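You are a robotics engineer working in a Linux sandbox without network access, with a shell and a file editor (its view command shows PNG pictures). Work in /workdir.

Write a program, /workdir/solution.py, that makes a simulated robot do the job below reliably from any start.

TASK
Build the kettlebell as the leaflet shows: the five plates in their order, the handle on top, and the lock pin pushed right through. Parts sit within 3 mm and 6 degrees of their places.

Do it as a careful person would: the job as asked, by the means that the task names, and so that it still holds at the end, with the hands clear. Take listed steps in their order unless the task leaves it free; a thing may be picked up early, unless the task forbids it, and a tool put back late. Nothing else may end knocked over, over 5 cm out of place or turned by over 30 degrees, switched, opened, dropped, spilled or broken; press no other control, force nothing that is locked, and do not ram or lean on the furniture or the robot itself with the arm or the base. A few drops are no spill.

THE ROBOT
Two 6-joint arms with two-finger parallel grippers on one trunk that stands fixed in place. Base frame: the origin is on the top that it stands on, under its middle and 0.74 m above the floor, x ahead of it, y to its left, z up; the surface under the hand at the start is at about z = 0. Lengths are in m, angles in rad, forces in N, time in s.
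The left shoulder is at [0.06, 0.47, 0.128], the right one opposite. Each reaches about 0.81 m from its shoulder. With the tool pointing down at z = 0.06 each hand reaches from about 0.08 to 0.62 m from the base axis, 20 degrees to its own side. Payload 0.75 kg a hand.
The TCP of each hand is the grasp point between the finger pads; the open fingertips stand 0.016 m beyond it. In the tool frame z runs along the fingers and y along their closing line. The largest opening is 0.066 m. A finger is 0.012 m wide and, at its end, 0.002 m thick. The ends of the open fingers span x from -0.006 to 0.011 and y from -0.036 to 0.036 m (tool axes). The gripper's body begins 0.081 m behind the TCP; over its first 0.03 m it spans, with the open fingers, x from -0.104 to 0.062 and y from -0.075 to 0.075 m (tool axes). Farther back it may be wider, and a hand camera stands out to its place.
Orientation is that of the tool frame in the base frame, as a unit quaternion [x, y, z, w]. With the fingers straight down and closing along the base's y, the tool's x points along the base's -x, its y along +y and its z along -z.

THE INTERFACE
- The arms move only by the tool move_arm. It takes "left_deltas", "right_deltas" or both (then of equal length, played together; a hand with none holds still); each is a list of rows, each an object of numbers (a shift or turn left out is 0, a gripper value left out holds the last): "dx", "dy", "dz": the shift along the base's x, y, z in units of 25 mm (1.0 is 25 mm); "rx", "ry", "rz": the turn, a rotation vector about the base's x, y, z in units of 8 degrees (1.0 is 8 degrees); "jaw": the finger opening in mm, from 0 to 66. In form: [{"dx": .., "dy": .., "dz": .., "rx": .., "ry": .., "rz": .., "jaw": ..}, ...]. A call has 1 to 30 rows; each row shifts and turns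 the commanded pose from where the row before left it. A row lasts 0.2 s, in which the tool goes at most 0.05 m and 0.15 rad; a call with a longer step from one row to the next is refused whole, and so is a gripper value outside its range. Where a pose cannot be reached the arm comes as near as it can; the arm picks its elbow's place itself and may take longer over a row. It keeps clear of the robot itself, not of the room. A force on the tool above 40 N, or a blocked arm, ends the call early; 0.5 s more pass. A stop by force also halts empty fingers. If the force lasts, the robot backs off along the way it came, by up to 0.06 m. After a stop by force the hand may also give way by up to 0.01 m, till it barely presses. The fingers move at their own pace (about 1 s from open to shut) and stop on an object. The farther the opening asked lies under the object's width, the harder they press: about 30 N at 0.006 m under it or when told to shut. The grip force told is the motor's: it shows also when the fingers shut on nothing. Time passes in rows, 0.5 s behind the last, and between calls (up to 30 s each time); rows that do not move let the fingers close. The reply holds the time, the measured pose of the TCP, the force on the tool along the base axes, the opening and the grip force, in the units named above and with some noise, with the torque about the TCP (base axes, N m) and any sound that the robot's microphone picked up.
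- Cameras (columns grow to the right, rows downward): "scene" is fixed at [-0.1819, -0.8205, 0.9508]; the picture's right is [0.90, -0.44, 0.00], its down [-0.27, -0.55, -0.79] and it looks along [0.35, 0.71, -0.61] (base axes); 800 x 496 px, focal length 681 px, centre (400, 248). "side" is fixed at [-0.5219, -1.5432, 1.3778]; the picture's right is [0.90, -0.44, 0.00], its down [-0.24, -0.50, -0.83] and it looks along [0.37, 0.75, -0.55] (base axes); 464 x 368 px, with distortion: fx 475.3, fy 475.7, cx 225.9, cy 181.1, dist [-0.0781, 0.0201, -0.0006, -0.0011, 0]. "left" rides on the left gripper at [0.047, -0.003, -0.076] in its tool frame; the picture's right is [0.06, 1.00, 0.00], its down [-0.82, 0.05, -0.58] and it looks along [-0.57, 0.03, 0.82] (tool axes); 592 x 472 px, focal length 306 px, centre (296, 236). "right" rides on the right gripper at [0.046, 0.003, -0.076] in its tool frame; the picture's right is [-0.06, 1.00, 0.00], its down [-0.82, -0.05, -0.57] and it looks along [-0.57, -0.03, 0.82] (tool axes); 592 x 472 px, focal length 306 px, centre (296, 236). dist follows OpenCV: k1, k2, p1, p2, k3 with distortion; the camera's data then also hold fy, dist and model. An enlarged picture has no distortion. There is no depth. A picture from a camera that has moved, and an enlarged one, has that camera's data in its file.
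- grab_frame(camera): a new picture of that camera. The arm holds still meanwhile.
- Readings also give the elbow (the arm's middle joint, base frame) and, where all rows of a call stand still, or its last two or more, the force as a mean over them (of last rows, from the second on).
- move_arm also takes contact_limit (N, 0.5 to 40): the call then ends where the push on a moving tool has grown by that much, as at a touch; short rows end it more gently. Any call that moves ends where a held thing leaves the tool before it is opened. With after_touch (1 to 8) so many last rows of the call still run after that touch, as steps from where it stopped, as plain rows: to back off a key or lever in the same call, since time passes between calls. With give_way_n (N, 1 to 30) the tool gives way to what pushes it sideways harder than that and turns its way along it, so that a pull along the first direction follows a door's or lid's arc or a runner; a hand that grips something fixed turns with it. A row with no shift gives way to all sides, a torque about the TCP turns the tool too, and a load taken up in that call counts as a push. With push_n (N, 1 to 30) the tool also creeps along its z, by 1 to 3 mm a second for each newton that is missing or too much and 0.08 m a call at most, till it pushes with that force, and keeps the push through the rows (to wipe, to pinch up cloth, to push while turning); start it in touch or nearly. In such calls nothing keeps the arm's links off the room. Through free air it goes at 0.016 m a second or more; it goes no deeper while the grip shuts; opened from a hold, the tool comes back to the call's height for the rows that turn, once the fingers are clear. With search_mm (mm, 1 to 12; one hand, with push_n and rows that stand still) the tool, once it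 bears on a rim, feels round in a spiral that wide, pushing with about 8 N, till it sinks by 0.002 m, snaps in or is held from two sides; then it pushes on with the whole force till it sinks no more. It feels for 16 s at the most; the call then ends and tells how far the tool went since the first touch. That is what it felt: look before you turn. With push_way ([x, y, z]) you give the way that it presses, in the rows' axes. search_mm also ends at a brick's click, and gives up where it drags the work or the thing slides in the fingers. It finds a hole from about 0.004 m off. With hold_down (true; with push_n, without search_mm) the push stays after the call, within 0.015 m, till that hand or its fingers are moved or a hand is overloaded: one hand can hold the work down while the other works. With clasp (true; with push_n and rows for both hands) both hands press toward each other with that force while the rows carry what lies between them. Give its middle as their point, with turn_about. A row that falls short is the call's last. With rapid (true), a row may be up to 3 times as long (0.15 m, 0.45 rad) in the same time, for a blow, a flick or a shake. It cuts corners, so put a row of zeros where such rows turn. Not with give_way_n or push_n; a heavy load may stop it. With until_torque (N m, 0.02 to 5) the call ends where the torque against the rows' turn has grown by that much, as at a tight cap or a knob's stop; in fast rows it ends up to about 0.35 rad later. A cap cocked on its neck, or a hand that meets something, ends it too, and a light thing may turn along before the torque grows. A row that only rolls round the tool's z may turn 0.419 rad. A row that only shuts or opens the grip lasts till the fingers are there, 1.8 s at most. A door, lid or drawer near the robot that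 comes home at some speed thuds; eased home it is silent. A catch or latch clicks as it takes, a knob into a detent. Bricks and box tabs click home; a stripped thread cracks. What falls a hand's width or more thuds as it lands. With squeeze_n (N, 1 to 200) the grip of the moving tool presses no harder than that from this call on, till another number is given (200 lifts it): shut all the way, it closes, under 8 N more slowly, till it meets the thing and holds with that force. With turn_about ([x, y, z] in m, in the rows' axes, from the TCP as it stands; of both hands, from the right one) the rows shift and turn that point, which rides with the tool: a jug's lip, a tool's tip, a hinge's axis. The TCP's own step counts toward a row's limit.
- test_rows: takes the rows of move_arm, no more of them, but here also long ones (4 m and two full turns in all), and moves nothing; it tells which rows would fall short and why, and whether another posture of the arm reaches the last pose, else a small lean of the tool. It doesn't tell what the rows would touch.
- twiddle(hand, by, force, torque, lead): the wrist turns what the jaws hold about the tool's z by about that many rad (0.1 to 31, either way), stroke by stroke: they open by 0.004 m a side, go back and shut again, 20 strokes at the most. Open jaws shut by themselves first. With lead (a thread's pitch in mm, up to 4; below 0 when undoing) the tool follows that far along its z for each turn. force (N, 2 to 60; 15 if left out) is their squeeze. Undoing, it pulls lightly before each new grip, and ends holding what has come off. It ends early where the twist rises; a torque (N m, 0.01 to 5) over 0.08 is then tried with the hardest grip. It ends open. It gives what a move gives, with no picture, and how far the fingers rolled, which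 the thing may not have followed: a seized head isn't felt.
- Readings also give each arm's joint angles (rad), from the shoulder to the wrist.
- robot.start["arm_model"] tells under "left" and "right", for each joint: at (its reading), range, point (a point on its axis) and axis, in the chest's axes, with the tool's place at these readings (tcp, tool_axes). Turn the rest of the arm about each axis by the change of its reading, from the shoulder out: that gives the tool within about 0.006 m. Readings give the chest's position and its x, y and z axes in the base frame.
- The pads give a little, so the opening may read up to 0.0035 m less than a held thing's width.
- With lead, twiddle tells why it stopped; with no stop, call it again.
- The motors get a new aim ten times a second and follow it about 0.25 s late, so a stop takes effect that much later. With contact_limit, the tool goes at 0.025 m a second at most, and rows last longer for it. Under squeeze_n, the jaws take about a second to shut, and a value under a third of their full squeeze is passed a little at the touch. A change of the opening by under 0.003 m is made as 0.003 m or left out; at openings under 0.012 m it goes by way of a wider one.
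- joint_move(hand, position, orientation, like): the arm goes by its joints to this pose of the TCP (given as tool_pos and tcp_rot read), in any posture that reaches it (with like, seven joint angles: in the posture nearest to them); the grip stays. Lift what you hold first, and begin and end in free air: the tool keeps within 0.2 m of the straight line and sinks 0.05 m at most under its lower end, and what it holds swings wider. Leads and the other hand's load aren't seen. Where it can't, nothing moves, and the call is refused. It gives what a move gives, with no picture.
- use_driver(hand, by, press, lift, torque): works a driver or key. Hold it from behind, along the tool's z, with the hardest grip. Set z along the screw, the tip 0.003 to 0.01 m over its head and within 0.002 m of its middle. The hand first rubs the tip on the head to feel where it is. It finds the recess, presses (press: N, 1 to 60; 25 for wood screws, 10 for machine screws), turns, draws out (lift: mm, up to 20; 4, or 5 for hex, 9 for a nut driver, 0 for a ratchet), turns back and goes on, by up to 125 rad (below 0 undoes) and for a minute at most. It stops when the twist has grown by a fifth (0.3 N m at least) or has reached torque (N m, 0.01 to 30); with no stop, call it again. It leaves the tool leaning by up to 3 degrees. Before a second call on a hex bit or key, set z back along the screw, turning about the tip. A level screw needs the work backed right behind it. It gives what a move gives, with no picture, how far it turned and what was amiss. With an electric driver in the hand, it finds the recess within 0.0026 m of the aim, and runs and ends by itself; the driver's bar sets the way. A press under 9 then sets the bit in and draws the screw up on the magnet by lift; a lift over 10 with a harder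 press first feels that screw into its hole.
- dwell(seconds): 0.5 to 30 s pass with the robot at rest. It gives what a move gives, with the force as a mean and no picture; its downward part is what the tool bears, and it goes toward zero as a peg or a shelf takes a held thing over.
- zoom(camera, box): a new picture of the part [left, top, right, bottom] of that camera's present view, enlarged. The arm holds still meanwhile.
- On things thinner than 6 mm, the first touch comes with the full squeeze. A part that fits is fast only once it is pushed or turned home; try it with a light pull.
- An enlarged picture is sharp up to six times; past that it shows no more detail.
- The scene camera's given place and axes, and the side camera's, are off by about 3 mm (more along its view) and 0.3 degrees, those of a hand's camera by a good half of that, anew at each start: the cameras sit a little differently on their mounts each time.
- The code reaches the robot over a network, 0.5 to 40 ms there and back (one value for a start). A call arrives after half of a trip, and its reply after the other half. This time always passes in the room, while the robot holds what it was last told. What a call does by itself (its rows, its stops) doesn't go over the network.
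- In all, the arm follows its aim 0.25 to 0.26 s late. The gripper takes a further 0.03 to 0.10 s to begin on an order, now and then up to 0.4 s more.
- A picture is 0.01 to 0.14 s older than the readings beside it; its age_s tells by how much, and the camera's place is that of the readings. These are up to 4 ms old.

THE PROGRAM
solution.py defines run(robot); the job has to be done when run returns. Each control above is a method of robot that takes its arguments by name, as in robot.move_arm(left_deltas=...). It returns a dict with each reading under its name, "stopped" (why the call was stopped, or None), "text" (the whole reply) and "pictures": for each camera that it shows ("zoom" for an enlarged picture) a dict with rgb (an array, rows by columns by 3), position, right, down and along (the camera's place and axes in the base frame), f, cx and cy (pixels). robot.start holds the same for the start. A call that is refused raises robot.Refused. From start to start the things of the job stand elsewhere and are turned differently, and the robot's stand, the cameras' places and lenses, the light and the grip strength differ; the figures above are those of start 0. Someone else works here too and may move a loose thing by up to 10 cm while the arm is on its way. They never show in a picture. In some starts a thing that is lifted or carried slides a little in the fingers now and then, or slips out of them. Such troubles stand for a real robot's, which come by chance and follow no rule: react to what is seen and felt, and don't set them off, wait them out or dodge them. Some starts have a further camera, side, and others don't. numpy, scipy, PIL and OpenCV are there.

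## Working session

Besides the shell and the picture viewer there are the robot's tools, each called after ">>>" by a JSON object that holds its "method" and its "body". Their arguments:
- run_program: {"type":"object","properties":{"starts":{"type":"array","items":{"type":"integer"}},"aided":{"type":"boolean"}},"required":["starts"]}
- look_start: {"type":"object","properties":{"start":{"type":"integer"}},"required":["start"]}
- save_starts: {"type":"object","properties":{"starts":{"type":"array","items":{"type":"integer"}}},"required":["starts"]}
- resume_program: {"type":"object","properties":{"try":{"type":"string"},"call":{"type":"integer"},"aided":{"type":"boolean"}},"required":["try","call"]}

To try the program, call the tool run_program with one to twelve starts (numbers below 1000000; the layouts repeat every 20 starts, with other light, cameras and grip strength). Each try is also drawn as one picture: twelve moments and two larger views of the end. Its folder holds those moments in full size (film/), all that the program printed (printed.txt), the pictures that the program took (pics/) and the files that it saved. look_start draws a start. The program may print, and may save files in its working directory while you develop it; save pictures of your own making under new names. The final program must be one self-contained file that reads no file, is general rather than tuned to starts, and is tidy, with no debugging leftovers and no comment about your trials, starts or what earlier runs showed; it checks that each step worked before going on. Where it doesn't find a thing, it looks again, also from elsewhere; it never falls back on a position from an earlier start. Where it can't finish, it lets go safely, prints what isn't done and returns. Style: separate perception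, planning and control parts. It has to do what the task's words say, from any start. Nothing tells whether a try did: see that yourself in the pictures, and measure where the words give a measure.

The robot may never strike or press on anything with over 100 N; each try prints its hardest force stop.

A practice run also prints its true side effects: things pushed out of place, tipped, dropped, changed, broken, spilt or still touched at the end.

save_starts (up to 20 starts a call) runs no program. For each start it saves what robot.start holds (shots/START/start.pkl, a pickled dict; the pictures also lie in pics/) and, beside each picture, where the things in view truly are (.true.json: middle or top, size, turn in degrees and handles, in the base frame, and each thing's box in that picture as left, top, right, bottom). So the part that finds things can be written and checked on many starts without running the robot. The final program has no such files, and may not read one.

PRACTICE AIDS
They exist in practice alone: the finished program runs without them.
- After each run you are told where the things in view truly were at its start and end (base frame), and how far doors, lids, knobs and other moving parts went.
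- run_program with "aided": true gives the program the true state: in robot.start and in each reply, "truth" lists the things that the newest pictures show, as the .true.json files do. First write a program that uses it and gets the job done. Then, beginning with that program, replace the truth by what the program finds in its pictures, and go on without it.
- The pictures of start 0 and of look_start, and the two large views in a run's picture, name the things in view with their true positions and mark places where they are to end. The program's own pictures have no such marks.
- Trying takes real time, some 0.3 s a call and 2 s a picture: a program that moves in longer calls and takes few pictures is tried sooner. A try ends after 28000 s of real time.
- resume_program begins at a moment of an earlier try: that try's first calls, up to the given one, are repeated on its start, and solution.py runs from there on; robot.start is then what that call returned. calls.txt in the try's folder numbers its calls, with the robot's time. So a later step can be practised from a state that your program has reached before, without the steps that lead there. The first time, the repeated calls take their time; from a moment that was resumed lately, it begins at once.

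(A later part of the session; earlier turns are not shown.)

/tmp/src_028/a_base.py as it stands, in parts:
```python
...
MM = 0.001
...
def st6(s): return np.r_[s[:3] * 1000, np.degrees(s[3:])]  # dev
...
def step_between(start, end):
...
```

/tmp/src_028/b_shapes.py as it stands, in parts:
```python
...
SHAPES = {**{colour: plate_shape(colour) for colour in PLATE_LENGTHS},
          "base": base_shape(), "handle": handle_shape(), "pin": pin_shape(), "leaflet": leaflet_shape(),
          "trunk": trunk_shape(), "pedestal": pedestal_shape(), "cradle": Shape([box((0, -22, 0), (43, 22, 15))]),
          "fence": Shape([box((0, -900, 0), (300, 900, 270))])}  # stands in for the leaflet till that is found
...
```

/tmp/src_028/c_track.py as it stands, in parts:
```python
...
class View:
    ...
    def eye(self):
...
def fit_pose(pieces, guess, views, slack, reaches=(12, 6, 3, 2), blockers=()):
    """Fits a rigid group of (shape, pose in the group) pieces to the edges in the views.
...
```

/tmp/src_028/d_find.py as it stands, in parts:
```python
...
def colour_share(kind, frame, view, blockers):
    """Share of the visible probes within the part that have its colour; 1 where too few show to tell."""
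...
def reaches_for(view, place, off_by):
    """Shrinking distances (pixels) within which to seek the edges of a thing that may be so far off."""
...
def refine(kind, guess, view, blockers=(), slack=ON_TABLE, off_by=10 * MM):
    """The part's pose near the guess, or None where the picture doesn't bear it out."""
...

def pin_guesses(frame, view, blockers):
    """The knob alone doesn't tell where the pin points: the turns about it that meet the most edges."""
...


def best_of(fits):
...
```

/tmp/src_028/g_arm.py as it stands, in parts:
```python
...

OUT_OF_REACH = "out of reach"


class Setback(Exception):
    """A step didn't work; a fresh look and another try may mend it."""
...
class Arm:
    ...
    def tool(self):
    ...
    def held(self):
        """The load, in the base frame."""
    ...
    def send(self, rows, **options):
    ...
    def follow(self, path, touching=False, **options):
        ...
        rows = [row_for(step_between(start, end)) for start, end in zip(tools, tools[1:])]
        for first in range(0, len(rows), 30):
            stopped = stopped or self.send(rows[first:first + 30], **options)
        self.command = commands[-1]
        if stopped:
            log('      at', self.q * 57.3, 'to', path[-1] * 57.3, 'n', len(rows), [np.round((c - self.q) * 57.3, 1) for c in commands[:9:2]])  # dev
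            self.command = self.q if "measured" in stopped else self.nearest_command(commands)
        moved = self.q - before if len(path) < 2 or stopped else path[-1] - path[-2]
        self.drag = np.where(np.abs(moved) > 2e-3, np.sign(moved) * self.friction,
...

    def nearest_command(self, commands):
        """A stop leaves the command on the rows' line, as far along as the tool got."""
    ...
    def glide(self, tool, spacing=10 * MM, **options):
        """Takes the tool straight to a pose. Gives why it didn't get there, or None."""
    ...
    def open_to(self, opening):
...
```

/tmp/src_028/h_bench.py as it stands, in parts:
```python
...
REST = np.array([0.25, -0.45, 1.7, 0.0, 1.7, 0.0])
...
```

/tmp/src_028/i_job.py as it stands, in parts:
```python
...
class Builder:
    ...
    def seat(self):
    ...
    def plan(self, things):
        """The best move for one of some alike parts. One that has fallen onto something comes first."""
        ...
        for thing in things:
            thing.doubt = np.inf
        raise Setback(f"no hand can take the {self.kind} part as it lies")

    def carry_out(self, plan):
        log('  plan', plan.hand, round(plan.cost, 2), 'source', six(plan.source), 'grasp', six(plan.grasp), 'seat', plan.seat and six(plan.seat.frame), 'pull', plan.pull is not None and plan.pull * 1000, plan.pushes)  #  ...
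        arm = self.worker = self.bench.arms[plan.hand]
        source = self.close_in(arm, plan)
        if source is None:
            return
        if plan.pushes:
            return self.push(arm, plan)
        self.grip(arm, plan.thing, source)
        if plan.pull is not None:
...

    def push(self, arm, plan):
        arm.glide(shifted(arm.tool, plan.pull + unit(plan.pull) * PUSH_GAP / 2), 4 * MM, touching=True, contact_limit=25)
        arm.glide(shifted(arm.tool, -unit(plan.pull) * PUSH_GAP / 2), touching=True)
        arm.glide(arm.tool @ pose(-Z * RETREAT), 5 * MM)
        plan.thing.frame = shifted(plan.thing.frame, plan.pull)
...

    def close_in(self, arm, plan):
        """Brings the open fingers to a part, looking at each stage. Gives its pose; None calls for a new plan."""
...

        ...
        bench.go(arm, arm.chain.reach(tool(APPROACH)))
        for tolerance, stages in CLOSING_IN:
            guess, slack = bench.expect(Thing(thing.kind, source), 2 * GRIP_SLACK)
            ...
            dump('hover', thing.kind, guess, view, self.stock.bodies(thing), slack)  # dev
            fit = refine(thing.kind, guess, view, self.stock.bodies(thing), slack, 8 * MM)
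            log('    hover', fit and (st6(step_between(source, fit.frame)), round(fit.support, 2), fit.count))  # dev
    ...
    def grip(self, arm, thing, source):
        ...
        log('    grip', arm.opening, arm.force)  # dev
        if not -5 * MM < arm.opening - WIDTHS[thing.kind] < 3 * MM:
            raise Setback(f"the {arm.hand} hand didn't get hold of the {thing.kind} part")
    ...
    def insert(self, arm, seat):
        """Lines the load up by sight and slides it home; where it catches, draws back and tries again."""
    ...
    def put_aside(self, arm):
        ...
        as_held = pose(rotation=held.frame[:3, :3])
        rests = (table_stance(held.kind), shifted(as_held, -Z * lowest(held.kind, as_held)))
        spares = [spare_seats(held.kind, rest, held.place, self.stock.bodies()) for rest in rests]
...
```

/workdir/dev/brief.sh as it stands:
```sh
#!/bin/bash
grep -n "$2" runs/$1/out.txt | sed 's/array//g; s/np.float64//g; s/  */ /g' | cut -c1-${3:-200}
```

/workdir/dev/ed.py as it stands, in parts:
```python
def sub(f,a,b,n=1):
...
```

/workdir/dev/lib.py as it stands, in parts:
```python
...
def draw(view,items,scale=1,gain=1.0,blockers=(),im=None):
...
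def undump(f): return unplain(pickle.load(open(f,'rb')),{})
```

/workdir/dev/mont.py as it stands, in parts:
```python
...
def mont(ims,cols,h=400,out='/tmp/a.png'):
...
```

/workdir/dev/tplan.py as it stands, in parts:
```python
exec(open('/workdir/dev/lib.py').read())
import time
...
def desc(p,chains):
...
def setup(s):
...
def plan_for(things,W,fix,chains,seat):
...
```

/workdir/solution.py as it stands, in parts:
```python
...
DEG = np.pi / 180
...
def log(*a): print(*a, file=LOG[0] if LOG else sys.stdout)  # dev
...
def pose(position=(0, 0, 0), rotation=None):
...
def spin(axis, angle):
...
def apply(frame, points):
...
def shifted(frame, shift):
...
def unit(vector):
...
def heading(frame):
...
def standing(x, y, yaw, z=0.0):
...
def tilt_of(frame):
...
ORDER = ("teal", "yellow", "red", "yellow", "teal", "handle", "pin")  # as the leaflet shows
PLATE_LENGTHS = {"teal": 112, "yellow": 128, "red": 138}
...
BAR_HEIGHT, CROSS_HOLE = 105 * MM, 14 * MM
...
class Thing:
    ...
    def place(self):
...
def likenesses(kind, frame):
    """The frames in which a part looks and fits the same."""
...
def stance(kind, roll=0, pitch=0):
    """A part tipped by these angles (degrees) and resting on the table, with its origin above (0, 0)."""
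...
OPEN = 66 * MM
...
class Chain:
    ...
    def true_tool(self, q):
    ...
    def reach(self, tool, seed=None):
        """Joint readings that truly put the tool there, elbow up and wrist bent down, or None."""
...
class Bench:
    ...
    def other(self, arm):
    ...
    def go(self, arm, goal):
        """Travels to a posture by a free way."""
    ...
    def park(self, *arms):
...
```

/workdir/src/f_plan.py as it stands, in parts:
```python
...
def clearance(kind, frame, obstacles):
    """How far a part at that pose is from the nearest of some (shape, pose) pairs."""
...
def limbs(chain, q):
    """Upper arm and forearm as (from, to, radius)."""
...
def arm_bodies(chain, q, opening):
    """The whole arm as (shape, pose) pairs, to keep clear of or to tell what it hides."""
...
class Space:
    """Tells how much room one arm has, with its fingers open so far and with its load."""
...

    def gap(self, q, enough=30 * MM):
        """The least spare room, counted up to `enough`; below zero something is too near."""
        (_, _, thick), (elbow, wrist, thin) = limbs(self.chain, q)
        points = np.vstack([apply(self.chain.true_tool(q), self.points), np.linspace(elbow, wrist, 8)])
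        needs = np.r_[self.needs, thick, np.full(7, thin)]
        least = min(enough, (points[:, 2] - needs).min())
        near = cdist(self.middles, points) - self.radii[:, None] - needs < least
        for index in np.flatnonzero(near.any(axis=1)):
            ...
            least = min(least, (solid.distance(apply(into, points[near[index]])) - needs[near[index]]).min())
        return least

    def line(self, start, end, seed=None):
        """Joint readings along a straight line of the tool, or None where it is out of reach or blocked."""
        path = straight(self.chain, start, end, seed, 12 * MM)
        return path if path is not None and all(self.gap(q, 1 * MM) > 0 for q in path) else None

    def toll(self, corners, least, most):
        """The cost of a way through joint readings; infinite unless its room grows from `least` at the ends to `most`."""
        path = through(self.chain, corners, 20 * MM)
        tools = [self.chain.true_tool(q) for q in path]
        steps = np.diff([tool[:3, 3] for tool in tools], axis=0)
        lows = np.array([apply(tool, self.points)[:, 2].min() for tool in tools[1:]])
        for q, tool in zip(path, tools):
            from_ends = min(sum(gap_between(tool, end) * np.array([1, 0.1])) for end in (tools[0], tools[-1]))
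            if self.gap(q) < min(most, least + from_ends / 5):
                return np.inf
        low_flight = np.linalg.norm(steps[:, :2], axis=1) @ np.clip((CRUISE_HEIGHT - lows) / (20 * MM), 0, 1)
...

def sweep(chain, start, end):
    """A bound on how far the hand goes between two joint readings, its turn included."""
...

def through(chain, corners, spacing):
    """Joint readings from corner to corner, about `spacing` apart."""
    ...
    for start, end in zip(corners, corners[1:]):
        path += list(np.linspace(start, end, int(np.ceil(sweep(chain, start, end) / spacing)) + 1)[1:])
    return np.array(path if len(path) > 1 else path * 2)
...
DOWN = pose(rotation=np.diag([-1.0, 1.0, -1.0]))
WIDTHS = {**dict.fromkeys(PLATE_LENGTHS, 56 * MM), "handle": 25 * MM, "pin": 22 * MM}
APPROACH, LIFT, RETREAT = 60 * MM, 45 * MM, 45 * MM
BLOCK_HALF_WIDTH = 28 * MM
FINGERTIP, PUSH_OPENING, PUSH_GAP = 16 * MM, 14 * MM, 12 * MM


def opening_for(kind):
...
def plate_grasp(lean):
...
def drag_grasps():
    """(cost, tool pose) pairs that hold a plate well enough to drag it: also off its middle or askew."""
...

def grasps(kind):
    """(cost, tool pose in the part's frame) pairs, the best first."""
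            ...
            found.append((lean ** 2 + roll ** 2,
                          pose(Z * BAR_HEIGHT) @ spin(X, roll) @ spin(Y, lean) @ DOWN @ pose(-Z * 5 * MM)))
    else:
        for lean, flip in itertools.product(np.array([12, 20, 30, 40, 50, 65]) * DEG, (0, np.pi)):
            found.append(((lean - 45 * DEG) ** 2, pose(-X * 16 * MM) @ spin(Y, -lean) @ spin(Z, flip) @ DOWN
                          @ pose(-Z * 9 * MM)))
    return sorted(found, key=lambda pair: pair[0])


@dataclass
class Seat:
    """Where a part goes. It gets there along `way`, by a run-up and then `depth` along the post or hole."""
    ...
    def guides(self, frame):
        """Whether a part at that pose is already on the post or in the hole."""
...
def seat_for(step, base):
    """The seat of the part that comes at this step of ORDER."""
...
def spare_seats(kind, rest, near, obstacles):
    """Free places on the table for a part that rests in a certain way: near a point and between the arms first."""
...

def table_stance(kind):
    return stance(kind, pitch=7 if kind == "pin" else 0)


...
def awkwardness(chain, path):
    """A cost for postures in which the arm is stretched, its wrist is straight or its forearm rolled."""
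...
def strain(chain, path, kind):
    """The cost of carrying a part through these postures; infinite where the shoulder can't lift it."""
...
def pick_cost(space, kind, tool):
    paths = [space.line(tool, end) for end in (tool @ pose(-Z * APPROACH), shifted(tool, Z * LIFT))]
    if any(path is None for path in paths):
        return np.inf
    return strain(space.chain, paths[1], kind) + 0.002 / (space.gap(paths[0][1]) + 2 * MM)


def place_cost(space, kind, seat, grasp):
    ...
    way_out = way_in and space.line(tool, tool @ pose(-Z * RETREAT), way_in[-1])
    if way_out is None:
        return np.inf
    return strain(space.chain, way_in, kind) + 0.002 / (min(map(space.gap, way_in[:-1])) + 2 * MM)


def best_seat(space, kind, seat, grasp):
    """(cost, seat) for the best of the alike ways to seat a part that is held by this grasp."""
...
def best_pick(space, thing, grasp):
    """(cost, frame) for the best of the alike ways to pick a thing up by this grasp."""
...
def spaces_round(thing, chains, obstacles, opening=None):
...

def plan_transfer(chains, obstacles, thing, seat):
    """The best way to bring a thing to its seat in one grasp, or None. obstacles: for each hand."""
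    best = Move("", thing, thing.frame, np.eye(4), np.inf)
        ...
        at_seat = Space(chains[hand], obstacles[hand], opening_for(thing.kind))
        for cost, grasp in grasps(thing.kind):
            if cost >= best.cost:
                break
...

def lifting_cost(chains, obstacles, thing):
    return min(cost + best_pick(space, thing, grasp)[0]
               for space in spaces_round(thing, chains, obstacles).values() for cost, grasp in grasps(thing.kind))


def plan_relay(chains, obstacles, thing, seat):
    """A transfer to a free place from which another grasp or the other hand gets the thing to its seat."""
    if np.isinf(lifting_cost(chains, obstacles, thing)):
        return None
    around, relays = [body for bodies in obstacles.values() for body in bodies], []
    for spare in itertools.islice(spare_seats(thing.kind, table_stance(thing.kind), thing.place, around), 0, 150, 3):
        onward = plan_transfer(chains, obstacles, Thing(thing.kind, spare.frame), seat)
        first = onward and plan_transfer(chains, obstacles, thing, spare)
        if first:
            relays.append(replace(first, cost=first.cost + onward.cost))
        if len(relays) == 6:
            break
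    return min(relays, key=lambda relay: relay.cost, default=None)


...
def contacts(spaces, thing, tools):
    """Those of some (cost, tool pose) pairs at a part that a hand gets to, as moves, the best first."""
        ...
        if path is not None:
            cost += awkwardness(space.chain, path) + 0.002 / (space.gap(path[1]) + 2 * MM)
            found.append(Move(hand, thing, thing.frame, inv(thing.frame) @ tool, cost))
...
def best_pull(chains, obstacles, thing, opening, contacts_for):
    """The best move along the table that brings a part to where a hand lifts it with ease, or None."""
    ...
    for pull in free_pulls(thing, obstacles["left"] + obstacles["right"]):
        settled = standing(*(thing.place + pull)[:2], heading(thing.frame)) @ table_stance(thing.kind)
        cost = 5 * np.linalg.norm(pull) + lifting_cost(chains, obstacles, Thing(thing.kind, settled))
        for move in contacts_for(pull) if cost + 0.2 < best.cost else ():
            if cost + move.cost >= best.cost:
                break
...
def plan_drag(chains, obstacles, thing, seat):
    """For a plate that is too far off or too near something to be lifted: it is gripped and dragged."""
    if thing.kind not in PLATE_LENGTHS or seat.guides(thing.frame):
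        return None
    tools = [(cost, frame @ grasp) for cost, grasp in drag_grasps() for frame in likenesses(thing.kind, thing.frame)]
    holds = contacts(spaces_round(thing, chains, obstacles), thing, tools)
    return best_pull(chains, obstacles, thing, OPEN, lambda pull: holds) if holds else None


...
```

```bash
cd /workdir; export OMP_NUM_THREADS=1; cat > dev/thover.py <<'EOF'
import sys
exec(open('/workdir/dev/lib.py').read())
import re
fs=[]
for r in sys.argv[1:]:
    L=open(r+'/out.txt').read().split('\n')
    for i,l in enumerate(L):
        if 'hover None' in l: fs.append(r+'/'+L[i-1].split()[-1]+'.pkl')
out=[]
for i,f in enumerate(fs):
    kind,guess,view,bodies,slack=undump(f); bodies=[tuple(b) for b in bodies]
    fit=fit_pose([(SHAPES[kind],np.eye(4))],guess,[view],slack,reaches_for(view,guess[:3,3],8*MM),bodies)
    print(i,f[5:],kind,'%.2f %d/%d col %.2f'%(fit.support,fit.count,fit.total,colour_share(kind,fit.frame,view,bodies)),st6(step_between(guess,fit.frame)).round(0))
    im=draw(view,[(SHAPES[kind],guess)],1,0.7,bodies); cv2.putText(im,str(i),(5,30),0,1,(0,255,0),2); cv2.imwrite(f'/tmp/v{i}.png',im); out.append(f'/tmp/v{i}.png')
os.system('python3 /workdir/dev/mont.py 5 260 '+' '.join(out[:20]))
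EOF
python3 dev/thover.py runs/028_start21 runs/028_start25 runs/028_start28 runs/028_start29 runs/028_start36 2>&1 | head -30; cat dev/mont.py
```

```text
0 028_start21/hover_003.pkl teal 0.00 0/149 col 0.00 [ 0.  0.  0. -0. -0.  0.]
1 028_start21/hover_276.pkl pin 0.62 64/103 col 1.00 [-1. -2. -5. -2.  4. -1.]
2 028_start21/hover_304.pkl pin 1.00 19/19 col 1.00 [ 0. -0.  1.  0.  1. -1.]
3 028_start21/hover_330.pkl pin 0.40 40/101 col 1.00 [ 1.  0. -8.  7.  9. 10.]
4 028_start25/hover_164.pkl handle 0.65 22/34 col 1.00 [ 0.  3. -4. -1.  2. -3.]
5 028_start25/hover_184.pkl handle 0.61 51/83 col 0.83 [ 3.  3. -0.  1. -2.  2.]
6 028_start25/hover_203.pkl handle 0.71 132/187 col 0.68 [-0. -0.  0. -1. -0. -0.]
7 028_start28/hover_067.pkl red 0.00 0/163 col 0.00 [0. 0. 0. 0. 0. 0.]
8 028_start28/hover_254.pkl handle 0.15 27/176 col 1.00 [ 4. -3. -4.  1.  2.  1.]
9 028_start28/hover_271.pkl handle 0.41 70/172 col 1.00 [-1. -4. -1.  3.  2. -1.]
10 028_start28/hover_291.pkl handle 0.87 27/31 col 0.44 [-1.  1. -1.  2. -1.  3.]
11 028_start28/hover_309.pkl handle 0.55 41/74 col 0.88 [  2.   3. -12.  -5.   0.   0.]
12 028_start29/hover_260.pkl handle 0.65 73/113 col 1.00 [  0.   2.   2. -13.  -2.   3.]
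13 028_start29/hover_296.pkl handle 0.70 157/224 col 0.60 [-0.  4.  3. -9.  1. -1.]
14 028_start29/hover_349.pkl pin 0.62 68/109 col 1.00 [-4.  1. -3. -4. -1.  3.]
15 028_start29/hover_374.pkl pin 0.61 63/103 col 1.00 [-4.  0.  0. -1.  0. -1.]
16 028_start29/hover_408.pkl pin 0.65 22/34 col 1.00 [-0. -0. -3. 10.  4. -0.]
17 028_start36/hover_052.pkl yellow 0.56 134/241 col 1.00 [ 1.  1.  6. -7.  1.  0.]
18 028_start36/hover_250.pkl pin 0.56 72/128 col 1.00 [ 1.  1.  1.  9. -1. -1.]
19 028_start36/hover_276.pkl pin 0.57 71/124 col 1.00 [-0.  1.  0.  1.  1. -2.]
import cv2,numpy as np,sys
def mont(ims,cols,h=400,out='/tmp/a.png'):
    ims=[cv2.imread(f) if isinstance(f,str) else f for f in ims]
    ims=[cv2.resize(x,(int(x.shape[1]*h/x.shape[0]),h),interpolation=cv2.INTER_AREA) for x in ims]
    rows=[np.hstack(ims[i:i+cols]) for i in range(0,len(ims),cols)]
    w=max(r.shape[1] for r in rows)
    cv2.imwrite(out,np.vstack([np.pad(r,((0,0),(0,w-r.shape[1]),(0,0))) for r in rows]))
if __name__=='__main__':
    mont(sys.argv[3:],int(sys.argv[1]),int(sys.argv[2]))
```

View /tmp/a.png

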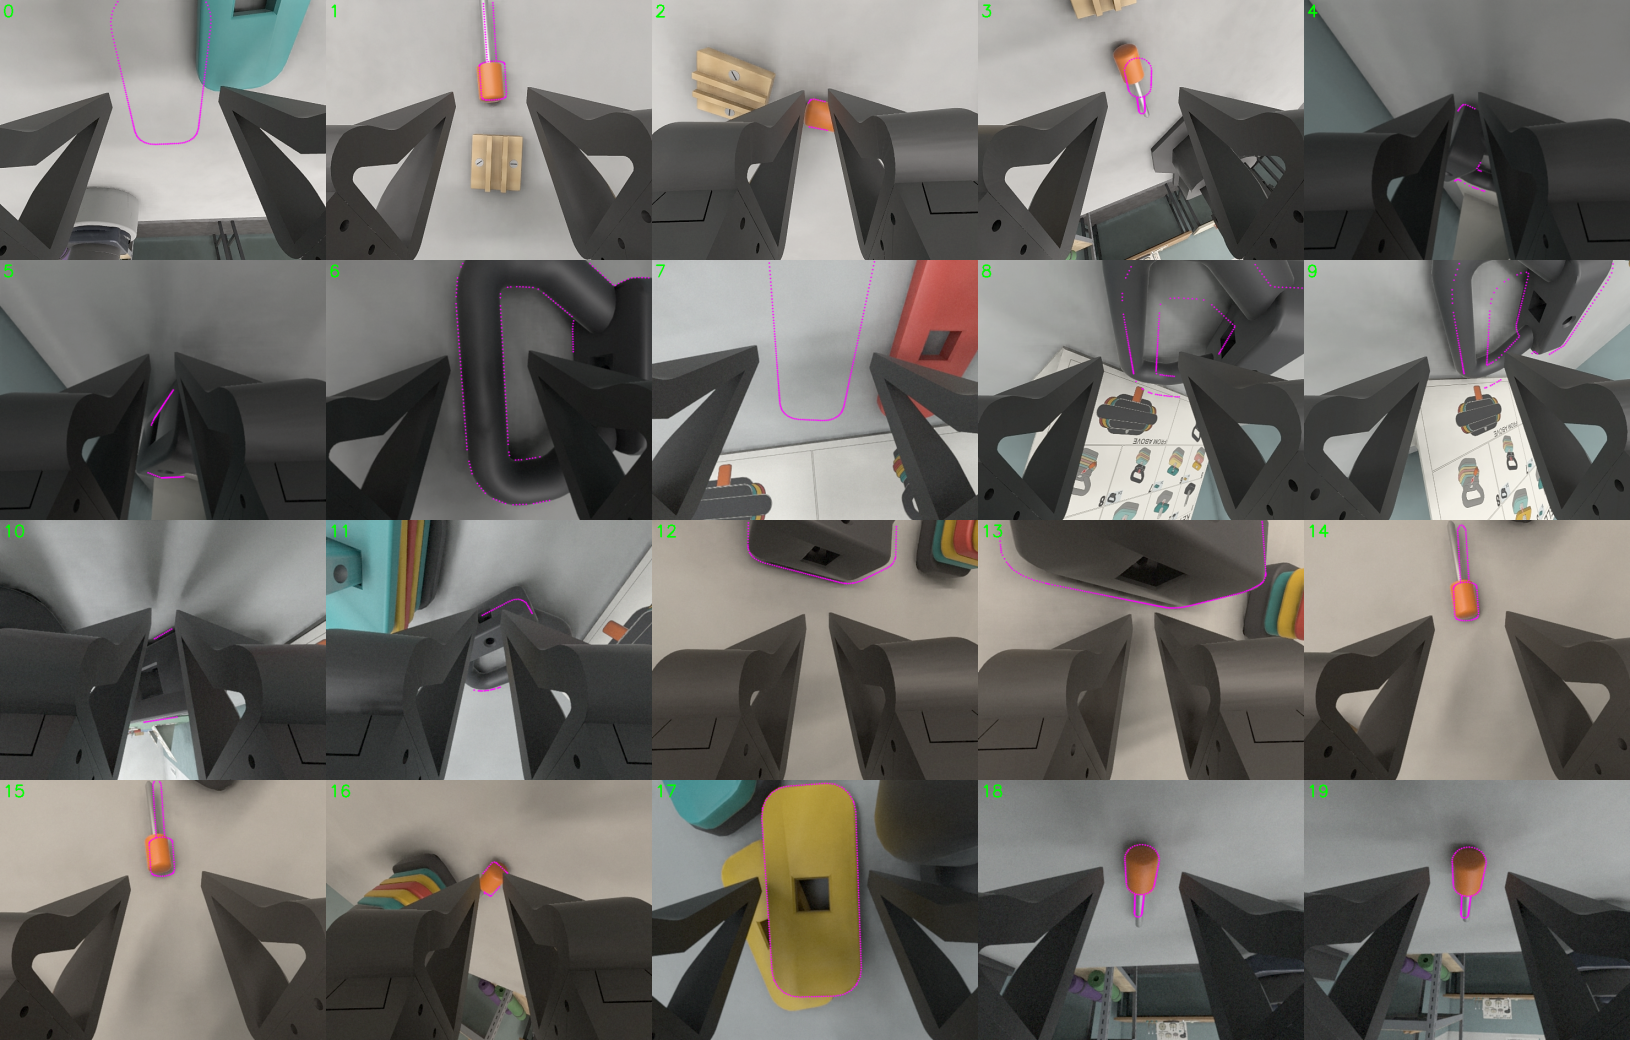

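```bash
cd /workdir; export OMP_NUM_THREADS=1; cat > /tmp/e1.py <<'EOF'
import sys; sys.path.insert(0,'/workdir/dev')
from ed import sub
# --- room and quick reject
sub('f_plan.py','''    def gap(self, q, enough=30 * MM):
        """The least spare room, counted up to `enough`; below zero something is too near."""
        (_, _, thick), (elbow, wrist, thin) = limbs(self.chain, q)
        points = np.vstack([apply(self.chain.true_tool(q), self.points), np.linspace(elbow, wrist, 8)])
        needs = np.r_[self.needs, thick, np.full(7, thin)]
        least = min(enough, (points[:, 2] - needs).min())
''','''    def room(self, points, needs, enough):
        """The least spare room of some points, counted up to `enough`; below zero something is too near."""
        least = min(enough, (points[:, 2] - needs).min())
''')
sub('f_plan.py','''        return least

    def line(self, start, end, seed=None):
        """Joint readings along a straight line of the tool, or None where it is out of reach or blocked."""
        path = straight''','''        return least

    def gap(self, q, enough=30 * MM):
        """The least spare room of the hand, the forearm and the elbow."""
        (_, _, thick), (elbow, wrist, thin) = limbs(self.chain, q)
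        points = np.vstack([apply(self.chain.true_tool(q), self.points), np.linspace(elbow, wrist, 8)])
        return self.room(points, np.r_[self.needs, thick, np.full(7, thin)], enough)

    def tightness(self, path):
        """A cost for postures with little room."""
        return 2 * MM / (max(0.0, min(map(self.gap, path))) + 2 * MM)

    def line(self, start, end, seed=None):
        """Joint readings along a straight line of the tool, or None where it is out of reach or blocked."""
        if any(self.room(apply(tool, self.points), self.needs, 1 * MM) <= 0 for tool in (start, end)):
            return None
        path = straight''')
sub('f_plan.py','''    paths = [space.line(tool, end) for end in (tool @ pose(-Z * APPROACH), shifted(tool, Z * LIFT))]
    if any(path is None for path in paths):
        return np.inf
    return strain(space.chain, paths[1], kind) + 0.002 / (space.gap(paths[0][1]) + 2 * MM)
''','''    way_in = space.line(tool, tool @ pose(-Z * APPROACH))
    way_up = way_in and space.line(tool, shifted(tool, Z * LIFT), way_in[0])
    return strain(space.chain, way_up, kind) + space.tightness(way_in[1:2]) if way_up else np.inf
''')
sub('f_plan.py','''    if way_out is None:
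        return np.inf
    return strain(space.chain, way_in, kind) + 0.002 / (min(map(space.gap, way_in[:-1])) + 2 * MM)
''','''    return strain(space.chain, way_in, kind) + space.tightness(way_in[:-1]) if way_out else np.inf
''')
sub('f_plan.py','''awkwardness(space.chain, path) + 0.002 / (space.gap(path[1]) + 2 * MM)''','''awkwardness(space.chain, path) + space.tightness(path[1:2])''')
sub('f_plan.py','def sweep(chain, start, end):','def stride(start, end):')
sub('f_plan.py','def through(chain, corners, spacing):','def through(corners, spacing):')
sub('f_plan.py','sweep(chain, start, end) / spacing','stride(start, end) / spacing')
sub('f_plan.py','through(self.chain, ','through(',0)
sub('g_arm.py','through(self.chain, ','through(',0)
# --- handle grasps
sub('f_plan.py','''                          pose(Z * BAR_HEIGHT) @ spin(X, roll) @ spin(Y, lean) @ DOWN @ pose(-Z * 5 * MM)))
''','''                          pose(Z * BAR_HEIGHT) @ spin(X, roll) @ spin(Y, lean) @ DOWN @ pose(-Z * 5 * MM)))
        for lean, roll in itertools.product(np.arange(-30, 31, 15) * DEG, (-np.pi / 2, np.pi / 2)):
            found.append((lean ** 2 + roll ** 2,  # by its block, when it lies on its side
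                          pose(Z * CROSS_HOLE) @ spin(X, roll) @ pose(Z * 18 * MM) @ spin(Y, lean) @ DOWN
                          @ pose(-Z * 10 * MM)))
''')
sub('f_plan.py','''def table_stance(kind):
    return stance(kind, pitch=7 if kind == "pin" else 0)
''','''def table_stances(kind):
    """The ways in which a part rests on the bare table, the handiest first."""
    if kind == "handle":
        return [stance(kind), spin(Z, -np.pi / 2) @ stance(kind, roll=101)]
    return [stance(kind, pitch=7 if kind == "pin" else 0)]


def settled(thing, shift):
    """A part as it comes to rest when it is shifted along the table and off whatever props it."""
    rests = table_stances(thing.kind)
    rest = rests[-1] if tilt_of(thing.frame) > 35 * DEG else rests[0]
    frames = [standing(*(thing.place + shift)[:2], heading(frame) - heading(rest)) @ rest
              for frame in likenesses(thing.kind, thing.frame)]
    return Thing(thing.kind, max(frames, key=lambda frame: frame[:3, 2] @ thing.frame[:3, 2]))
''')
sub('f_plan.py','''def lifting_cost(chains, obstacles, thing):
    return min(cost + best_pick(space, thing, grasp)[0]
               for space in spaces_round(thing, chains, obstacles).values() for cost, grasp in grasps(thing.kind))
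''','''def lifting_cost(chains, obstacles, thing, most=np.inf):
    """The cost of the easiest way to pick a thing up, counted up to `most`."""
    for (cost, grasp), space in itertools.product(grasps(thing.kind), spaces_round(thing, chains, obstacles).values()):
        if cost >= most:
            break
        most = min(most, cost + best_pick(space, thing, grasp)[0])
    return most
''')
sub('f_plan.py','''    for spare in itertools.islice(spare_seats(thing.kind, table_stance(thing.kind), thing.place, around), 0, 150, 3):
        onward = plan_transfer(chains, obstacles, Thing(thing.kind, spare.frame), seat)
        first = onward and plan_transfer(chains, obstacles, thing, spare)
        if first:
            relays.append(replace(first, cost=first.cost + onward.cost))
        if len(relays) == 6:
            break
    return min(relays, key=lambda relay: relay.cost, default=None)
''','''    for rest in table_stances(thing.kind):
        for spare in itertools.islice(spare_seats(thing.kind, rest, thing.place, around), 0, 150, 3):
            first = plan_transfer(chains, obstacles, thing, spare)
            onward = first and plan_transfer(chains, obstacles, Thing(thing.kind, spare.frame), seat)
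            if onward:
                relays.append(replace(first, cost=first.cost + onward.cost))
            if len(relays) == 6:
                break
        if relays:
            return min(relays, key=lambda relay: relay.cost)
    return None
''')
sub('f_plan.py','''        settled = standing(*(thing.place + pull)[:2], heading(thing.frame)) @ table_stance(thing.kind)
        cost = 5 * np.linalg.norm(pull) + lifting_cost(chains, obstacles, Thing(thing.kind, settled))
''','''        cost = 5 * np.linalg.norm(pull)
        cost += lifting_cost(chains, obstacles, settled(thing, pull), best.cost - cost)
''')
sub('f_plan.py','''    """For a plate that is too far off or too near something to be lifted: it is gripped and dragged."""
    if thing.kind not in PLATE_LENGTHS or seat.guides(thing.frame):
        return None
    tools = [(cost, frame @ grasp) for cost, grasp in drag_grasps() for frame in likenesses(thing.kind, thing.frame)]
    holds = contacts(spaces_round(thing, chains, obstacles), thing, tools)
    return best_pull(chains, obstacles, thing, OPEN, lambda pull: holds) if holds else None
''','''    """For a part that is too far off or too near something to be lifted: it is gripped and dragged."""
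    if seat.guides(thing.frame):
        return None
    choice = drag_grasps() if thing.kind in PLATE_LENGTHS else grasps(thing.kind)
    tools = [(cost, frame @ grasp) for cost, grasp in choice for frame in likenesses(thing.kind, thing.frame)]
    holds = contacts(spaces_round(thing, chains, obstacles), thing, tools)
    return best_pull(chains, obstacles, thing, opening_for(thing.kind), lambda pull: holds) if holds else None
''')
sub('i_job.py','''        rests = (table_stance(held.kind), shifted(''','''        rests = (*table_stances(held.kind), shifted(''')
# --- commands stay in step with what was sent
sub('g_arm.py','''        for first in range(0, len(rows), 30):
            stopped = stopped or self.send(rows[first:first + 30], **options)
        self.command = commands[-1]
        if stopped:
            log('      at', self.q * 57.3, 'to', path[-1] * 57.3, 'n', len(rows), [np.round((c - self.q) * 57.3, 1) for c in commands[:9:2]])  # dev
            self.command = self.q if "measured" in stopped else self.nearest_command(commands)
''','''        for first in range(0, len(rows), ROWS_PER_CALL):
            stopped = self.send(rows[first:first + ROWS_PER_CALL], **options)
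            sent = commands[first:first + ROWS_PER_CALL + 1]
            self.command = sent[-1]
            if stopped:
                log('      at', self.q * 57.3, 'to', path[-1] * 57.3, 'n', len(rows))  # dev
                self.command = self.q if "measured" in stopped else self.nearest_command(sent)
                break
''')
sub('g_arm.py','OUT_OF_REACH = "out of reach"\n','OUT_OF_REACH = "out of reach"\nROWS_PER_CALL = 30\n')
# --- tolerant close look
sub('d_find.py','''def pin_guesses(frame, view, blockers):''','''def confirm(kind, guess, view, blockers, slack):
    """The pose of a part that was just seen at the guess, from close by; None if it has gone from there."""
    fit = best_of(fit_pose([(SHAPES[kind], np.eye(4))], guess, [view], slack, reaches_for(view, guess[:3, 3], off_by),
                           blockers) for off_by in (8 * MM, 3 * MM))
    enough = fit.support > 0.5 and fit.count >= 20
    return fit if enough and colour_share(kind, fit.frame, view, blockers) > 0.55 else None


def pin_guesses(frame, view, blockers):''')
sub('i_job.py','fit = refine(thing.kind, guess, view, self.stock.bodies(thing), slack, 8 * MM)','fit = confirm(thing.kind, guess, view, self.stock.bodies(thing), slack)')
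sub('i_job.py','''        source = self.close_in(arm, plan)
        if source is None:
            return
        if plan.pushes:
            return self.push(arm, plan)
''','''        plan.thing.doubt = np.inf
        self.bench.park(self.bench.other(arm))
        arm.open_to(plan.opening)
        self.bench.go(arm, arm.chain.reach(plan.source @ plan.grasp @ pose(-Z * APPROACH)))
        if plan.pushes:
            return self.push(arm, plan)
        source = self.close_in(arm, plan)
        if source is None:
            return
''')
sub('i_job.py','''        arm.glide(shifted(arm.tool, plan.pull + unit(plan.pull) * PUSH_GAP / 2), 4 * MM, touching=True, contact_limit=25)
        arm.glide(shifted(arm.tool, -unit(plan.pull) * PUSH_GAP / 2), touching=True)
''','''        start, lead = plan.source @ plan.grasp, unit(plan.pull) * PUSH_GAP
        for back in (30 * MM, 10 * MM, 0):
            if arm.glide(start @ pose(-Z * back), 5 * MM, contact_limit=25) and back > 0:
                raise Setback(f"the {arm.hand} hand met something on its way to the {plan.thing.kind} part")
        arm.glide(shifted(start, lead + plan.pull), 4 * MM, touching=True, contact_limit=25)
        arm.glide(shifted(arm.tool, -lead / 2), touching=True)
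''')
sub('i_job.py','''        thing.doubt = np.inf
        bench.park(bench.other(arm))
        arm.open_to(plan.opening)
        bench.go(arm, arm.chain.reach(tool(APPROACH)))
        for tolerance''','''        for tolerance''')
sub('i_job.py','''- WIDTHS[thing.kind] < 3 * MM''','''- WIDTHS[thing.kind] < 4 * MM''')
EOF
python3 /tmp/e1.py; cat > dev/build.py <<'EOF'
import glob,sys
extra=[a for a in sys.argv[1:] if a!='final']
s=''.join(open(f).read() for f in sorted(glob.glob('/workdir/src/*.py'))).rstrip('\n')+'\n'
if 'final' in sys.argv:
    s=''.join(l for l in s.splitlines(True) if not l.rstrip().endswith('# dev'))
    print('long lines',[i+1 for i,l in enumerate(s.split('\n')) if len(l)>120])
for f in extra: s+='\n\n'+open(f).read()
compile(s,'solution.py','exec')
open('/workdir/solution.py','w').write(s)
EOF
cat > dev/tlie.py <<'EOF'
import sys
S=int(sys.argv[1]); N=int(sys.argv[2]); sys.argv=sys.argv[:1]
exec(open('/workdir/dev/tplan.py').read().split("if __name__")[0])
W,chains,base,fix=setup(S)
built=[Thing(k,seat_for(i,base.frame).frame) for i,k in enumerate(ORDER[:5])]
W=[t for t in W if t.kind in('base','leaflet','pin')]+built
rng=np.random.default_rng(S); seat=seat_for(5,base.frame)
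lie=table_stances('handle')[1]; print('lying z',lie[2,3],'axis',lie[:3,2],'base',base.place)
n=0
while n<N:
    T=standing(rng.uniform(.15,.58),rng.uniform(-.3,.3),rng.uniform(0,6.28))@lie
    if clearance('handle',T,[o.body for o in W+fix])<0: continue
    n+=1; t=Thing('handle',T); line=f'{t.place[:2]} bar {np.degrees(np.arctan2(T[1,2],T[0,2])):.0f}'
    for move in range(4):
        t1=time.time(); p=plan_for([t],W,fix,chains,seat)
        if p is None: line+=' | NONE %.0fs'%(time.time()-t1); break
        line+=' | '+('PUSH ' if p.pushes else '')+desc(p,chains).split(' grasp')[0]+(' blk' if p.grasp[2,3]<.06 else '')+' %.0fs'%(time.time()-t1)
        if p.pull is None and p.seat.depth>0: break
        t.frame=p.seat.frame if p.pull is None else settled(t,p.pull).frame
    print(line,flush=True)
EOF
timeout 560 python3 dev/tlie.py 6 14 > /tmp/l6.txt 2>&1 & timeout 560 python3 dev/tlie.py 9 14 > /tmp/l9.txt 2>&1; wait; cat /tmp/l6.txt /tmp/l9.txt
```

```text
lying z 0.03248397911048233 axis [-0.98 -0.   -0.19] base [0.3  0.03 0.  ]
[ 0.38 -0.09] bar -47 | DRAG r 5.44 [-21.21 -21.21   0.  ] blk 66s | DRAG r 5.44 [-21.21 -21.21   0.  ] blk 63s | DRAG r 5.43 [ -0. -30.   0.] blk 59s | DRAG r 5.43 [ 15.   -25.98   0.  ] blk 52s
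[0.31 0.29] bar 48 | DRAG l 5.43 [28.98  7.76  0.  ] blk 69s | DRAG l 5.43 [30.  0.  0.] blk 73s | DRAG l 5.43 [25.98 15.    0.  ] blk 74s | DRAG l 5.43 [ 0. 30.  0.] blk 82s
lying z 0.03248397911048233 axis [-0.98 -0.   -0.19] base [0.35 0.13 0.  ]
[ 0.52 -0.13] bar 37 | PUSH DRAG r 4.49 [-75.  129.9   0. ] blk 27s | DRAG l 5.85 [-21.21  21.21   0.  ] blk 43s | DRAG l 5.60 [ 0. 30.  0.] blk 46s | DRAG l 5.59 [ 0. 30.  0.] blk 47s
[0.52 0.25] bar -170 | DRAG l 5.44 [ 0. 30.  0.] blk 66s | DRAG l 5.44 [15.   25.98  0.  ] blk 64s | DRAG l 5.44 [-15.   -25.98   0.  ] blk 61s | DRAG l 5.44 [15.   25.98  0.  ] blk 73s
```

```bash
cd /workdir; export OMP_NUM_THREADS=1; cat > dev/tlie2.py <<'EOF'
import sys
S=int(sys.argv[1]); sys.argv=sys.argv[:1]
exec(open('/workdir/dev/tplan.py').read().split("if __name__")[0])
W,chains,base,fix=setup(S)
built=[Thing(k,seat_for(i,base.frame).frame) for i,k in enumerate(ORDER[:5])]
W=[t for t in W if t.kind in('base','leaflet','pin')]+built
seat=seat_for(5,base.frame)
lie=spin(Z,np.pi)@table_stances('handle')[1]
ob=[o.body for o in W+fix]; obs={h:ob+arm_bodies(chains['left' if h=='right' else 'right'],REST,OPEN) for h in chains}
print('base',base.place)
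for h in chains:
    sp=Space(chains[h],obs[h],opening_for('handle'))
    print(h,'seat ok:',sorted({int(round(np.degrees(np.arctan2(g[1,2],-g[2,2])))) for c,g in grasps('handle') if np.isfinite(best_seat(sp,'handle',seat,g)[0])}))
for x in (.2,.3,.4):
  for y in (-.3,-.15,0,.3):
    line=f'{x} {y}:'
    for yaw in range(0,360,45):
        T=standing(x,y,yaw*DEG)@lie
        if clearance('handle',T,ob)<0.01: line+='   x  '; continue
        p=plan_transfer(chains,obs,Thing('handle',T),seat); line+=' %s%4.1f'%(p.hand[0],p.cost) if p else '   -  '
    print(line,flush=True)
EOF
timeout 560 python3 dev/tlie2.py 6 > /tmp/l6.txt 2>&1 & timeout 560 python3 dev/tlie2.py 9 > /tmp/l9.txt 2>&1; wait; cat /tmp/l6.txt /tmp/l9.txt
```

```text
base [0.3  0.03 0.  ]
left seat ok: [-100, -80, -60, -40, -20, 0, 20, 40, 60, 80, 100]
right seat ok: [-100, -80, -60, -40, -20, 0, 20, 40, 60, 80, 100]
0.2 -0.3:   x     x     x     -     x     x     x     x  
0.2 -0.15:   -     -     -     -     -     -     -     -  
0.2 0:   x     x     x     -     -     -     x     x  
0.2 0.3:   -     -     x     x     x     -     -     -  
0.3 -0.3:   x     x     x     x     x     x     x     x  
0.3 -0.15:   -     x     -     x     -     x     -     x  
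0.3 0:   x     x     x     x     x     x     x     x  
0.3 0.3:   -     -     -     -     -     -     -     -  
0.4 -0.3:   -     -     -     x     x     x     -     -  
0.4 -0.15:   -     -     -     -     -     -     -     -  
0.4 0:   -     -     x     x     x     x     -     -  
0.4 0.3:   -     -     -     -     -     -     -     -  
base [0.35 0.13 0.  ]
left seat ok: [-100, -80, -60, -40, -20, 0, 20, 40, 60, 80, 100]
right seat ok: [-80, -60, -40, -20, 0, 20, 40, 80]
0.2 -0.3:   x     -     x     -     x     x     x     -  
0.2 -0.15:   x     -     -     -     -     -     x     x  
0.2 0:   -     -     -     -     -     -     -     -  
0.2 0.3:   -     -     x     x     x     -     -     -  
0.3 -0.3:   x     x     x     x     -     -     -     -  
0.3 -0.15:   x     x     -     -     x     x     x     x  
0.3 0:   x     x     x     x     -     -     -     -  
0.3 0.3:   -     -     -     -     -     -     x     x  
0.4 -0.3:   -     -     x     x     x     -     -     -  
0.4 -0.15:   -     -     -     x     x     x     x     x  
0.4 0:   -     x     x     x     x     -     -     -  
0.4 0.3:   -     -     -     -     -     x     x     -  
```

```bash
cd /workdir; export OMP_NUM_THREADS=1; cat > /tmp/e2.py <<'EOF'
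import sys; sys.path.insert(0,'/workdir/dev')
from ed import sub
s=open('/workdir/src/f_plan.py').read()
a=s.index('def grasps(kind):'); b=s.index('@dataclass\nclass Seat')
s=s[:a]+'''def handle_grasps():
    """(cost, tool pose) pairs: by the bar; and, for a handle on its side, by the bar or the block from above."""
    holds = [(BAR_HEIGHT, roll * DEG, 0, 0) for roll in range(-80, 81, 20)]
    for side in (1, -1):
        holds += [(BAR_HEIGHT, side * LYING * DEG, 0, 7 * MM), (CROSS_HOLE, side * np.pi / 2, 18 * MM, 10 * MM)]
    return [(lean ** 2 + roll ** 2, pose(Z * height) @ spin(X, roll) @ pose(Z * rise) @ spin(Y, lean) @ DOWN
             @ pose(-Z * back))
            for lean, (height, roll, rise, back) in itertools.product(np.arange(-60, 61, 15) * DEG, holds)]


def pin_grasps():
    return [((lean - 45 * DEG) ** 2, pose(-X * 16 * MM) @ spin(Y, -lean) @ spin(Z, flip) @ DOWN @ pose(-Z * 9 * MM))
            for lean, flip in itertools.product(np.array([12, 20, 30, 40, 50, 65]) * DEG, (0, np.pi))]


@functools.lru_cache(maxsize=None)
def grasps(kind):
    """(cost, tool pose in the part's frame) pairs, the best first."""
    if kind in PLATE_LENGTHS:
        found = [(lean ** 2, plate_grasp(lean)) for lean in np.arange(-48, 49, 8) * DEG]
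    else:
        found = handle_grasps() if kind == "handle" else pin_grasps()
    return sorted(found, key=lambda pair: pair[0])


'''+s[b:]
open('/workdir/src/f_plan.py','w').write(s)
sub('f_plan.py','BLOCK_HALF_WIDTH = 28 * MM\n','BLOCK_HALF_WIDTH = 28 * MM\nLYING = 101  # degrees by which the handle is tipped when it lies on its side\n')
sub('f_plan.py','stance(kind, roll=101)','stance(kind, roll=LYING)')
sub('f_plan.py','''def plan_transfer(chains, obstacles, thing, seat):
    """The best way to bring a thing to its seat in one grasp, or None. obstacles: for each hand."""''','''def plan_transfer(chains, obstacles, thing, seat, choice=None):
    """The best way to bring a thing to its seat in one grasp, or None. obstacles: for each hand."""''')
sub('f_plan.py','''        for cost, grasp in grasps(thing.kind):
            if cost >= best.cost:''','''        for cost, grasp in choice or grasps(thing.kind):
            if cost >= best.cost:''')
sub('f_plan.py','''    if np.isinf(lifting_cost(chains, obstacles, thing)):
        return None
''','''    spaces = spaces_round(thing, chains, obstacles).values()
    choice = [(cost, grasp) for cost, grasp in grasps(thing.kind)
              if any(np.isfinite(best_pick(space, thing, grasp)[0]) for space in spaces)]
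    if not choice:
        return None
''')
sub('f_plan.py','first = plan_transfer(chains, obstacles, thing, spare)','first = plan_transfer(chains, obstacles, thing, spare, choice)')
EOF
python3 /tmp/e2.py; timeout 560 python3 dev/tlie2.py 6 > /tmp/l6.txt 2>&1 & timeout 560 python3 dev/tlie2.py 9 > /tmp/l9.txt 2>&1; wait; cat /tmp/l6.txt /tmp/l9.txt
```

```text
base [0.3  0.03 0.  ]
left seat ok: [-101, -80, -60, -40, -20, 0, 20, 40, 60, 80, 101]
right seat ok: [-101, -80, -60, -40, -20, 0, 20, 40, 60, 80, 101]
0.2 -0.3:   x     x     x   r 3.8   x     x     x     x  
0.2 -0.15: r 3.9   -   r 3.8 r 3.8 r 3.9 r 3.8 r 3.8 r 3.7
0.2 0:   x     x     x   l 3.9   -   r 3.8   x     x  
0.2 0.3: l 3.9 l 3.9   x     x     x   l 3.8 l 3.8 l 3.8
0.3 -0.3:   x     x     x     x     x     x     x     x  
0.3 -0.15: r 3.8   x     -     x   r 3.8   x     -     x  
0.3 0:   x     x     x     x     x     x     x     x  
0.3 0.3: l 3.8 l 3.9 l 3.9 l 3.9 l 3.8 l 3.8 l 3.8 l 3.8
0.4 -0.3: r 3.8 r 3.8 r 3.8   x     x     x   r 3.8 r 3.8
0.4 -0.15:   -   r 4.5   -   r 4.4 r 3.8 r 3.8 r 3.8 r 3.8
0.4 0:   -   l 3.9   x     x     x     x   r 3.8   -  
0.4 0.3: l 3.9 l 3.9 l 3.9 l 3.9 l 3.8 l 3.8 l 3.8 l 3.9
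base [0.35 0.13 0.  ]
left seat ok: [-101, -80, -60, -40, -20, 0, 20, 40, 60, 80, 101]
right seat ok: [-80, -60, -40, -20, 0, 20, 40, 80]
0.2 -0.3:   x     -     x     -     x     x     x     -  
0.2 -0.15:   x     -   l 3.6 l 3.6 l 4.0   -     x     x  
0.2 0: l 3.6   -   l 3.6 l 3.6   -   l 3.7   -     -  
0.2 0.3: l 3.6 l 3.6   x     x     x   l 3.6 l 3.6 l 3.6
0.3 -0.3:   x     x     x     x     -     -     -     -  
0.3 -0.15:   x     x   l 4.4 l 3.8   x     x     x     x  
0.3 0:   x     x     x     x   l 3.6 l 3.6   -     -  
0.3 0.3: l 3.6 l 3.6 l 3.6 l 3.6 l 3.6 l 3.6   x     x  
0.4 -0.3:   -     -     x     x     x     -     -     -  
0.4 -0.15:   -     -     -     x     x     x     x     x  
0.4 0:   -     x     x     x     x   l 3.9   -     -  
0.4 0.3: l 3.6 l 3.6 l 3.6 l 3.6 l 3.6   x     x   l 3.6
```

```bash
cd /workdir; export OMP_NUM_THREADS=1; (for s in 6 2 4; do timeout 185 python3 dev/tlie.py $s 8; done) > /tmp/l6.txt 2>&1 & (for s in 9 13 15; do timeout 185 python3 dev/tlie.py $s 8; done) > /tmp/l9.txt 2>&1; wait; cat /tmp/l6.txt /tmp/l9.txt | sed 's/  */ /g'
```

```text
lying z 0.03248397911048233 axis [-0.98 -0. -0.19] base [0.3 0.03 0. ]
[ 0.38 -0.09] bar -47 | r 3.83 t101 e59/56 1s
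[0.31 0.29] bar 48 | l 3.87 t101 e132/109 1s
[ 0.44 -0.1 ] bar 65 | RELAY[ 0.38 -0.09] r 7.04 t32 e55/58 blk 14s | r 3.76 t101 e89/56 1s
[ 0.2 -0.27] bar 126 | r 3.78 t101 e138/56 1s
[ 0.49 -0.27] bar -105 | r 3.76 t101 e90/56 1s
[ 0.2 -0.19] bar -1 | r 3.75 t101 e103/56 1s
[0.48 0.02] bar -142 | r 3.78 t101 e64/56 0s
[ 0.52 -0.22] bar -22 | RELAY[ 0.44 -0.12] r 6.58 t19 e65/83 blk 19s | r 3.76 t101 e101/56 1s
lying z 0.03248397911048233 axis [-0.98 -0. -0.19] base [ 0.3 -0.02 0. ]
[0.19 0.06] bar 82 | l 3.67 t101 e113/60 1s
[0.34 0.1 ] bar -28 | RELAY[0.38 0.12] l 6.41 t11 e70/95 blk 40s | l 3.67 t101 e113/60 1s
[0.42 0.28] bar 66 | l 3.67 t101 e88/60 1s
[ 0.32 -0.19] bar -56 | r 3.96 t100 e86/55 1s
[0.37 0.23] bar 99 | l 3.68 t101 e114/60 1s
[0.29 0.25] bar -11 | l 3.67 t101 e99/60 1s
[ 0.45 -0.24] bar -142 | r 3.86 t100 e112/63 1s
[0.24 0.23] bar 65 | l 3.66 t101 e125/60 1s
lying z 0.03248397911048233 axis [-0.98 -0. -0.19] base [0.35 0.13 0. ]
[0.56 0.01] bar 171 | l 4.02 t100 e65/91 1s
[0.18 0.06] bar -45 | l 3.63 t101 e71/119 1s
[ 0.49 -0.2 ] bar 134 | RELAY[ 0.35 -0.03] r 6.35 t11 e72/71 blk 18s | l 3.61 t101 e83/106 1s
[0.38 0.24] bar -8 | l 3.61 t101 e73/106 1s
[0.31 0.28] bar 154 | l 3.62 t101 e149/106 1s
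[0.56 0.1 ] bar -132 | l 3.96 t100 e73/91 0s
[ 0.36 -0. ] bar -0 | RELAY[0.26 0. ] r 6.65 t19 e56/76 blk 33s | l 3.61 t101 e73/106 1s
[ 0.56 -0.09] bar -99 | RELAY[0.32 0. ] r 6.78 t32 e69/62 blk 36s | l 3.64 t101 e68/106 2s
lying z 0.03248397911048233 axis [-0.98 -0. -0.19] base [0.35 0.13 0. ]
[ 0.52 -0.13] bar 37 | PUSH DRAG r 4.49 [-75. 129.9 0. ] blk 32s | RELAY[0.23 0.03] l 6.68 t32 e73/79 blk 21s | l 3.61 t101 e117/106 1s
[0.52 0.25] bar -170 | l 3.61 t101 e108/106 1s
[ 0.34 -0.01] bar -157 | l 3.61 t101 e78/106 1s
[0.15 0.2 ] bar 174 | l 3.63 t101 e137/119 1s
[ 0.49 -0.11] bar 74 | RELAY[0.26 0. ] r 7.01 t32 e54/94 blk 24s | l 3.61 t101 e73/106 1s
[0.49 0.29] bar 175 | l 3.61 t101 e119/106 1s
[ 0.49 -0.18] bar -158 | RELAY[ 0.35 -0.03] r 6.35 t11 e87/71 blk 41s | l 3.61 t101 e83/106 1s
[0.2 0.28] bar -132 | l 3.63 t101 e133/119 1s
lying z 0.03248397911048233 axis [-0.98 -0. -0.19] base [0.25 0.08 0. ]
[ 0.41 -0.3 ] bar 148 | RELAY[ 0.35 -0.03] r 6.69 t11 e112/80 blk 40s | l 3.96 t100 e71/90 1s
[0.47 0.3 ] bar -169 | l 3.68 t101 e106/122 1s
[0.41 0.28] bar -138 | l 3.69 t101 e99/122 0s
[ 0.47 -0.11] bar -153 | r 4.57 t100 e101/44 1s
[ 0.47 -0.01] bar -135 | r 4.58 t100 e75/44 1s
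[0.41 0.15] bar 88 | l 3.70 t101 e114/122 1s
[0.39 0.26] bar 160 | l 3.69 t101 e127/122 1s
[ 0.39 -0.04] bar -179 | r 4.60 t100 e107/44 1s
lying z 0.03248397911048233 axis [-0.98 -0. -0.19] base [ 0.35 -0.02 0. ]
[0.45 0.19] bar -56 | l 4.32 t101 e51/58 1s
[0.17 0.04] bar -127 | r 3.61 t101 e104/74 1s
[ 0.46 -0.09] bar -16 | RELAY[ 0.47 -0.12] r 6.48 t19 e61/77 blk 27s | r 3.59 t101 e96/91 1s
[0.39 0.26] bar -173 | l 3.59 t101 e126/79 1s
[ 0.53 -0.07] bar -97 | r 3.76 t101 e57/91 0s
[0.38 0.27] bar -61 | l 3.58 t101 e86/79 1s
[ 0.54 -0.02] bar 168 | RELAY[0.29 0.06] r 7.28 t46 e74/87 blk 14s | l 3.58 t101 e113/79 1s
[0.48 0.17] bar -50 | RELAY[0.47 0.12] l 6.79 t32 e56/70 blk 13s | l 3.58 t101 e96/79 1s
```

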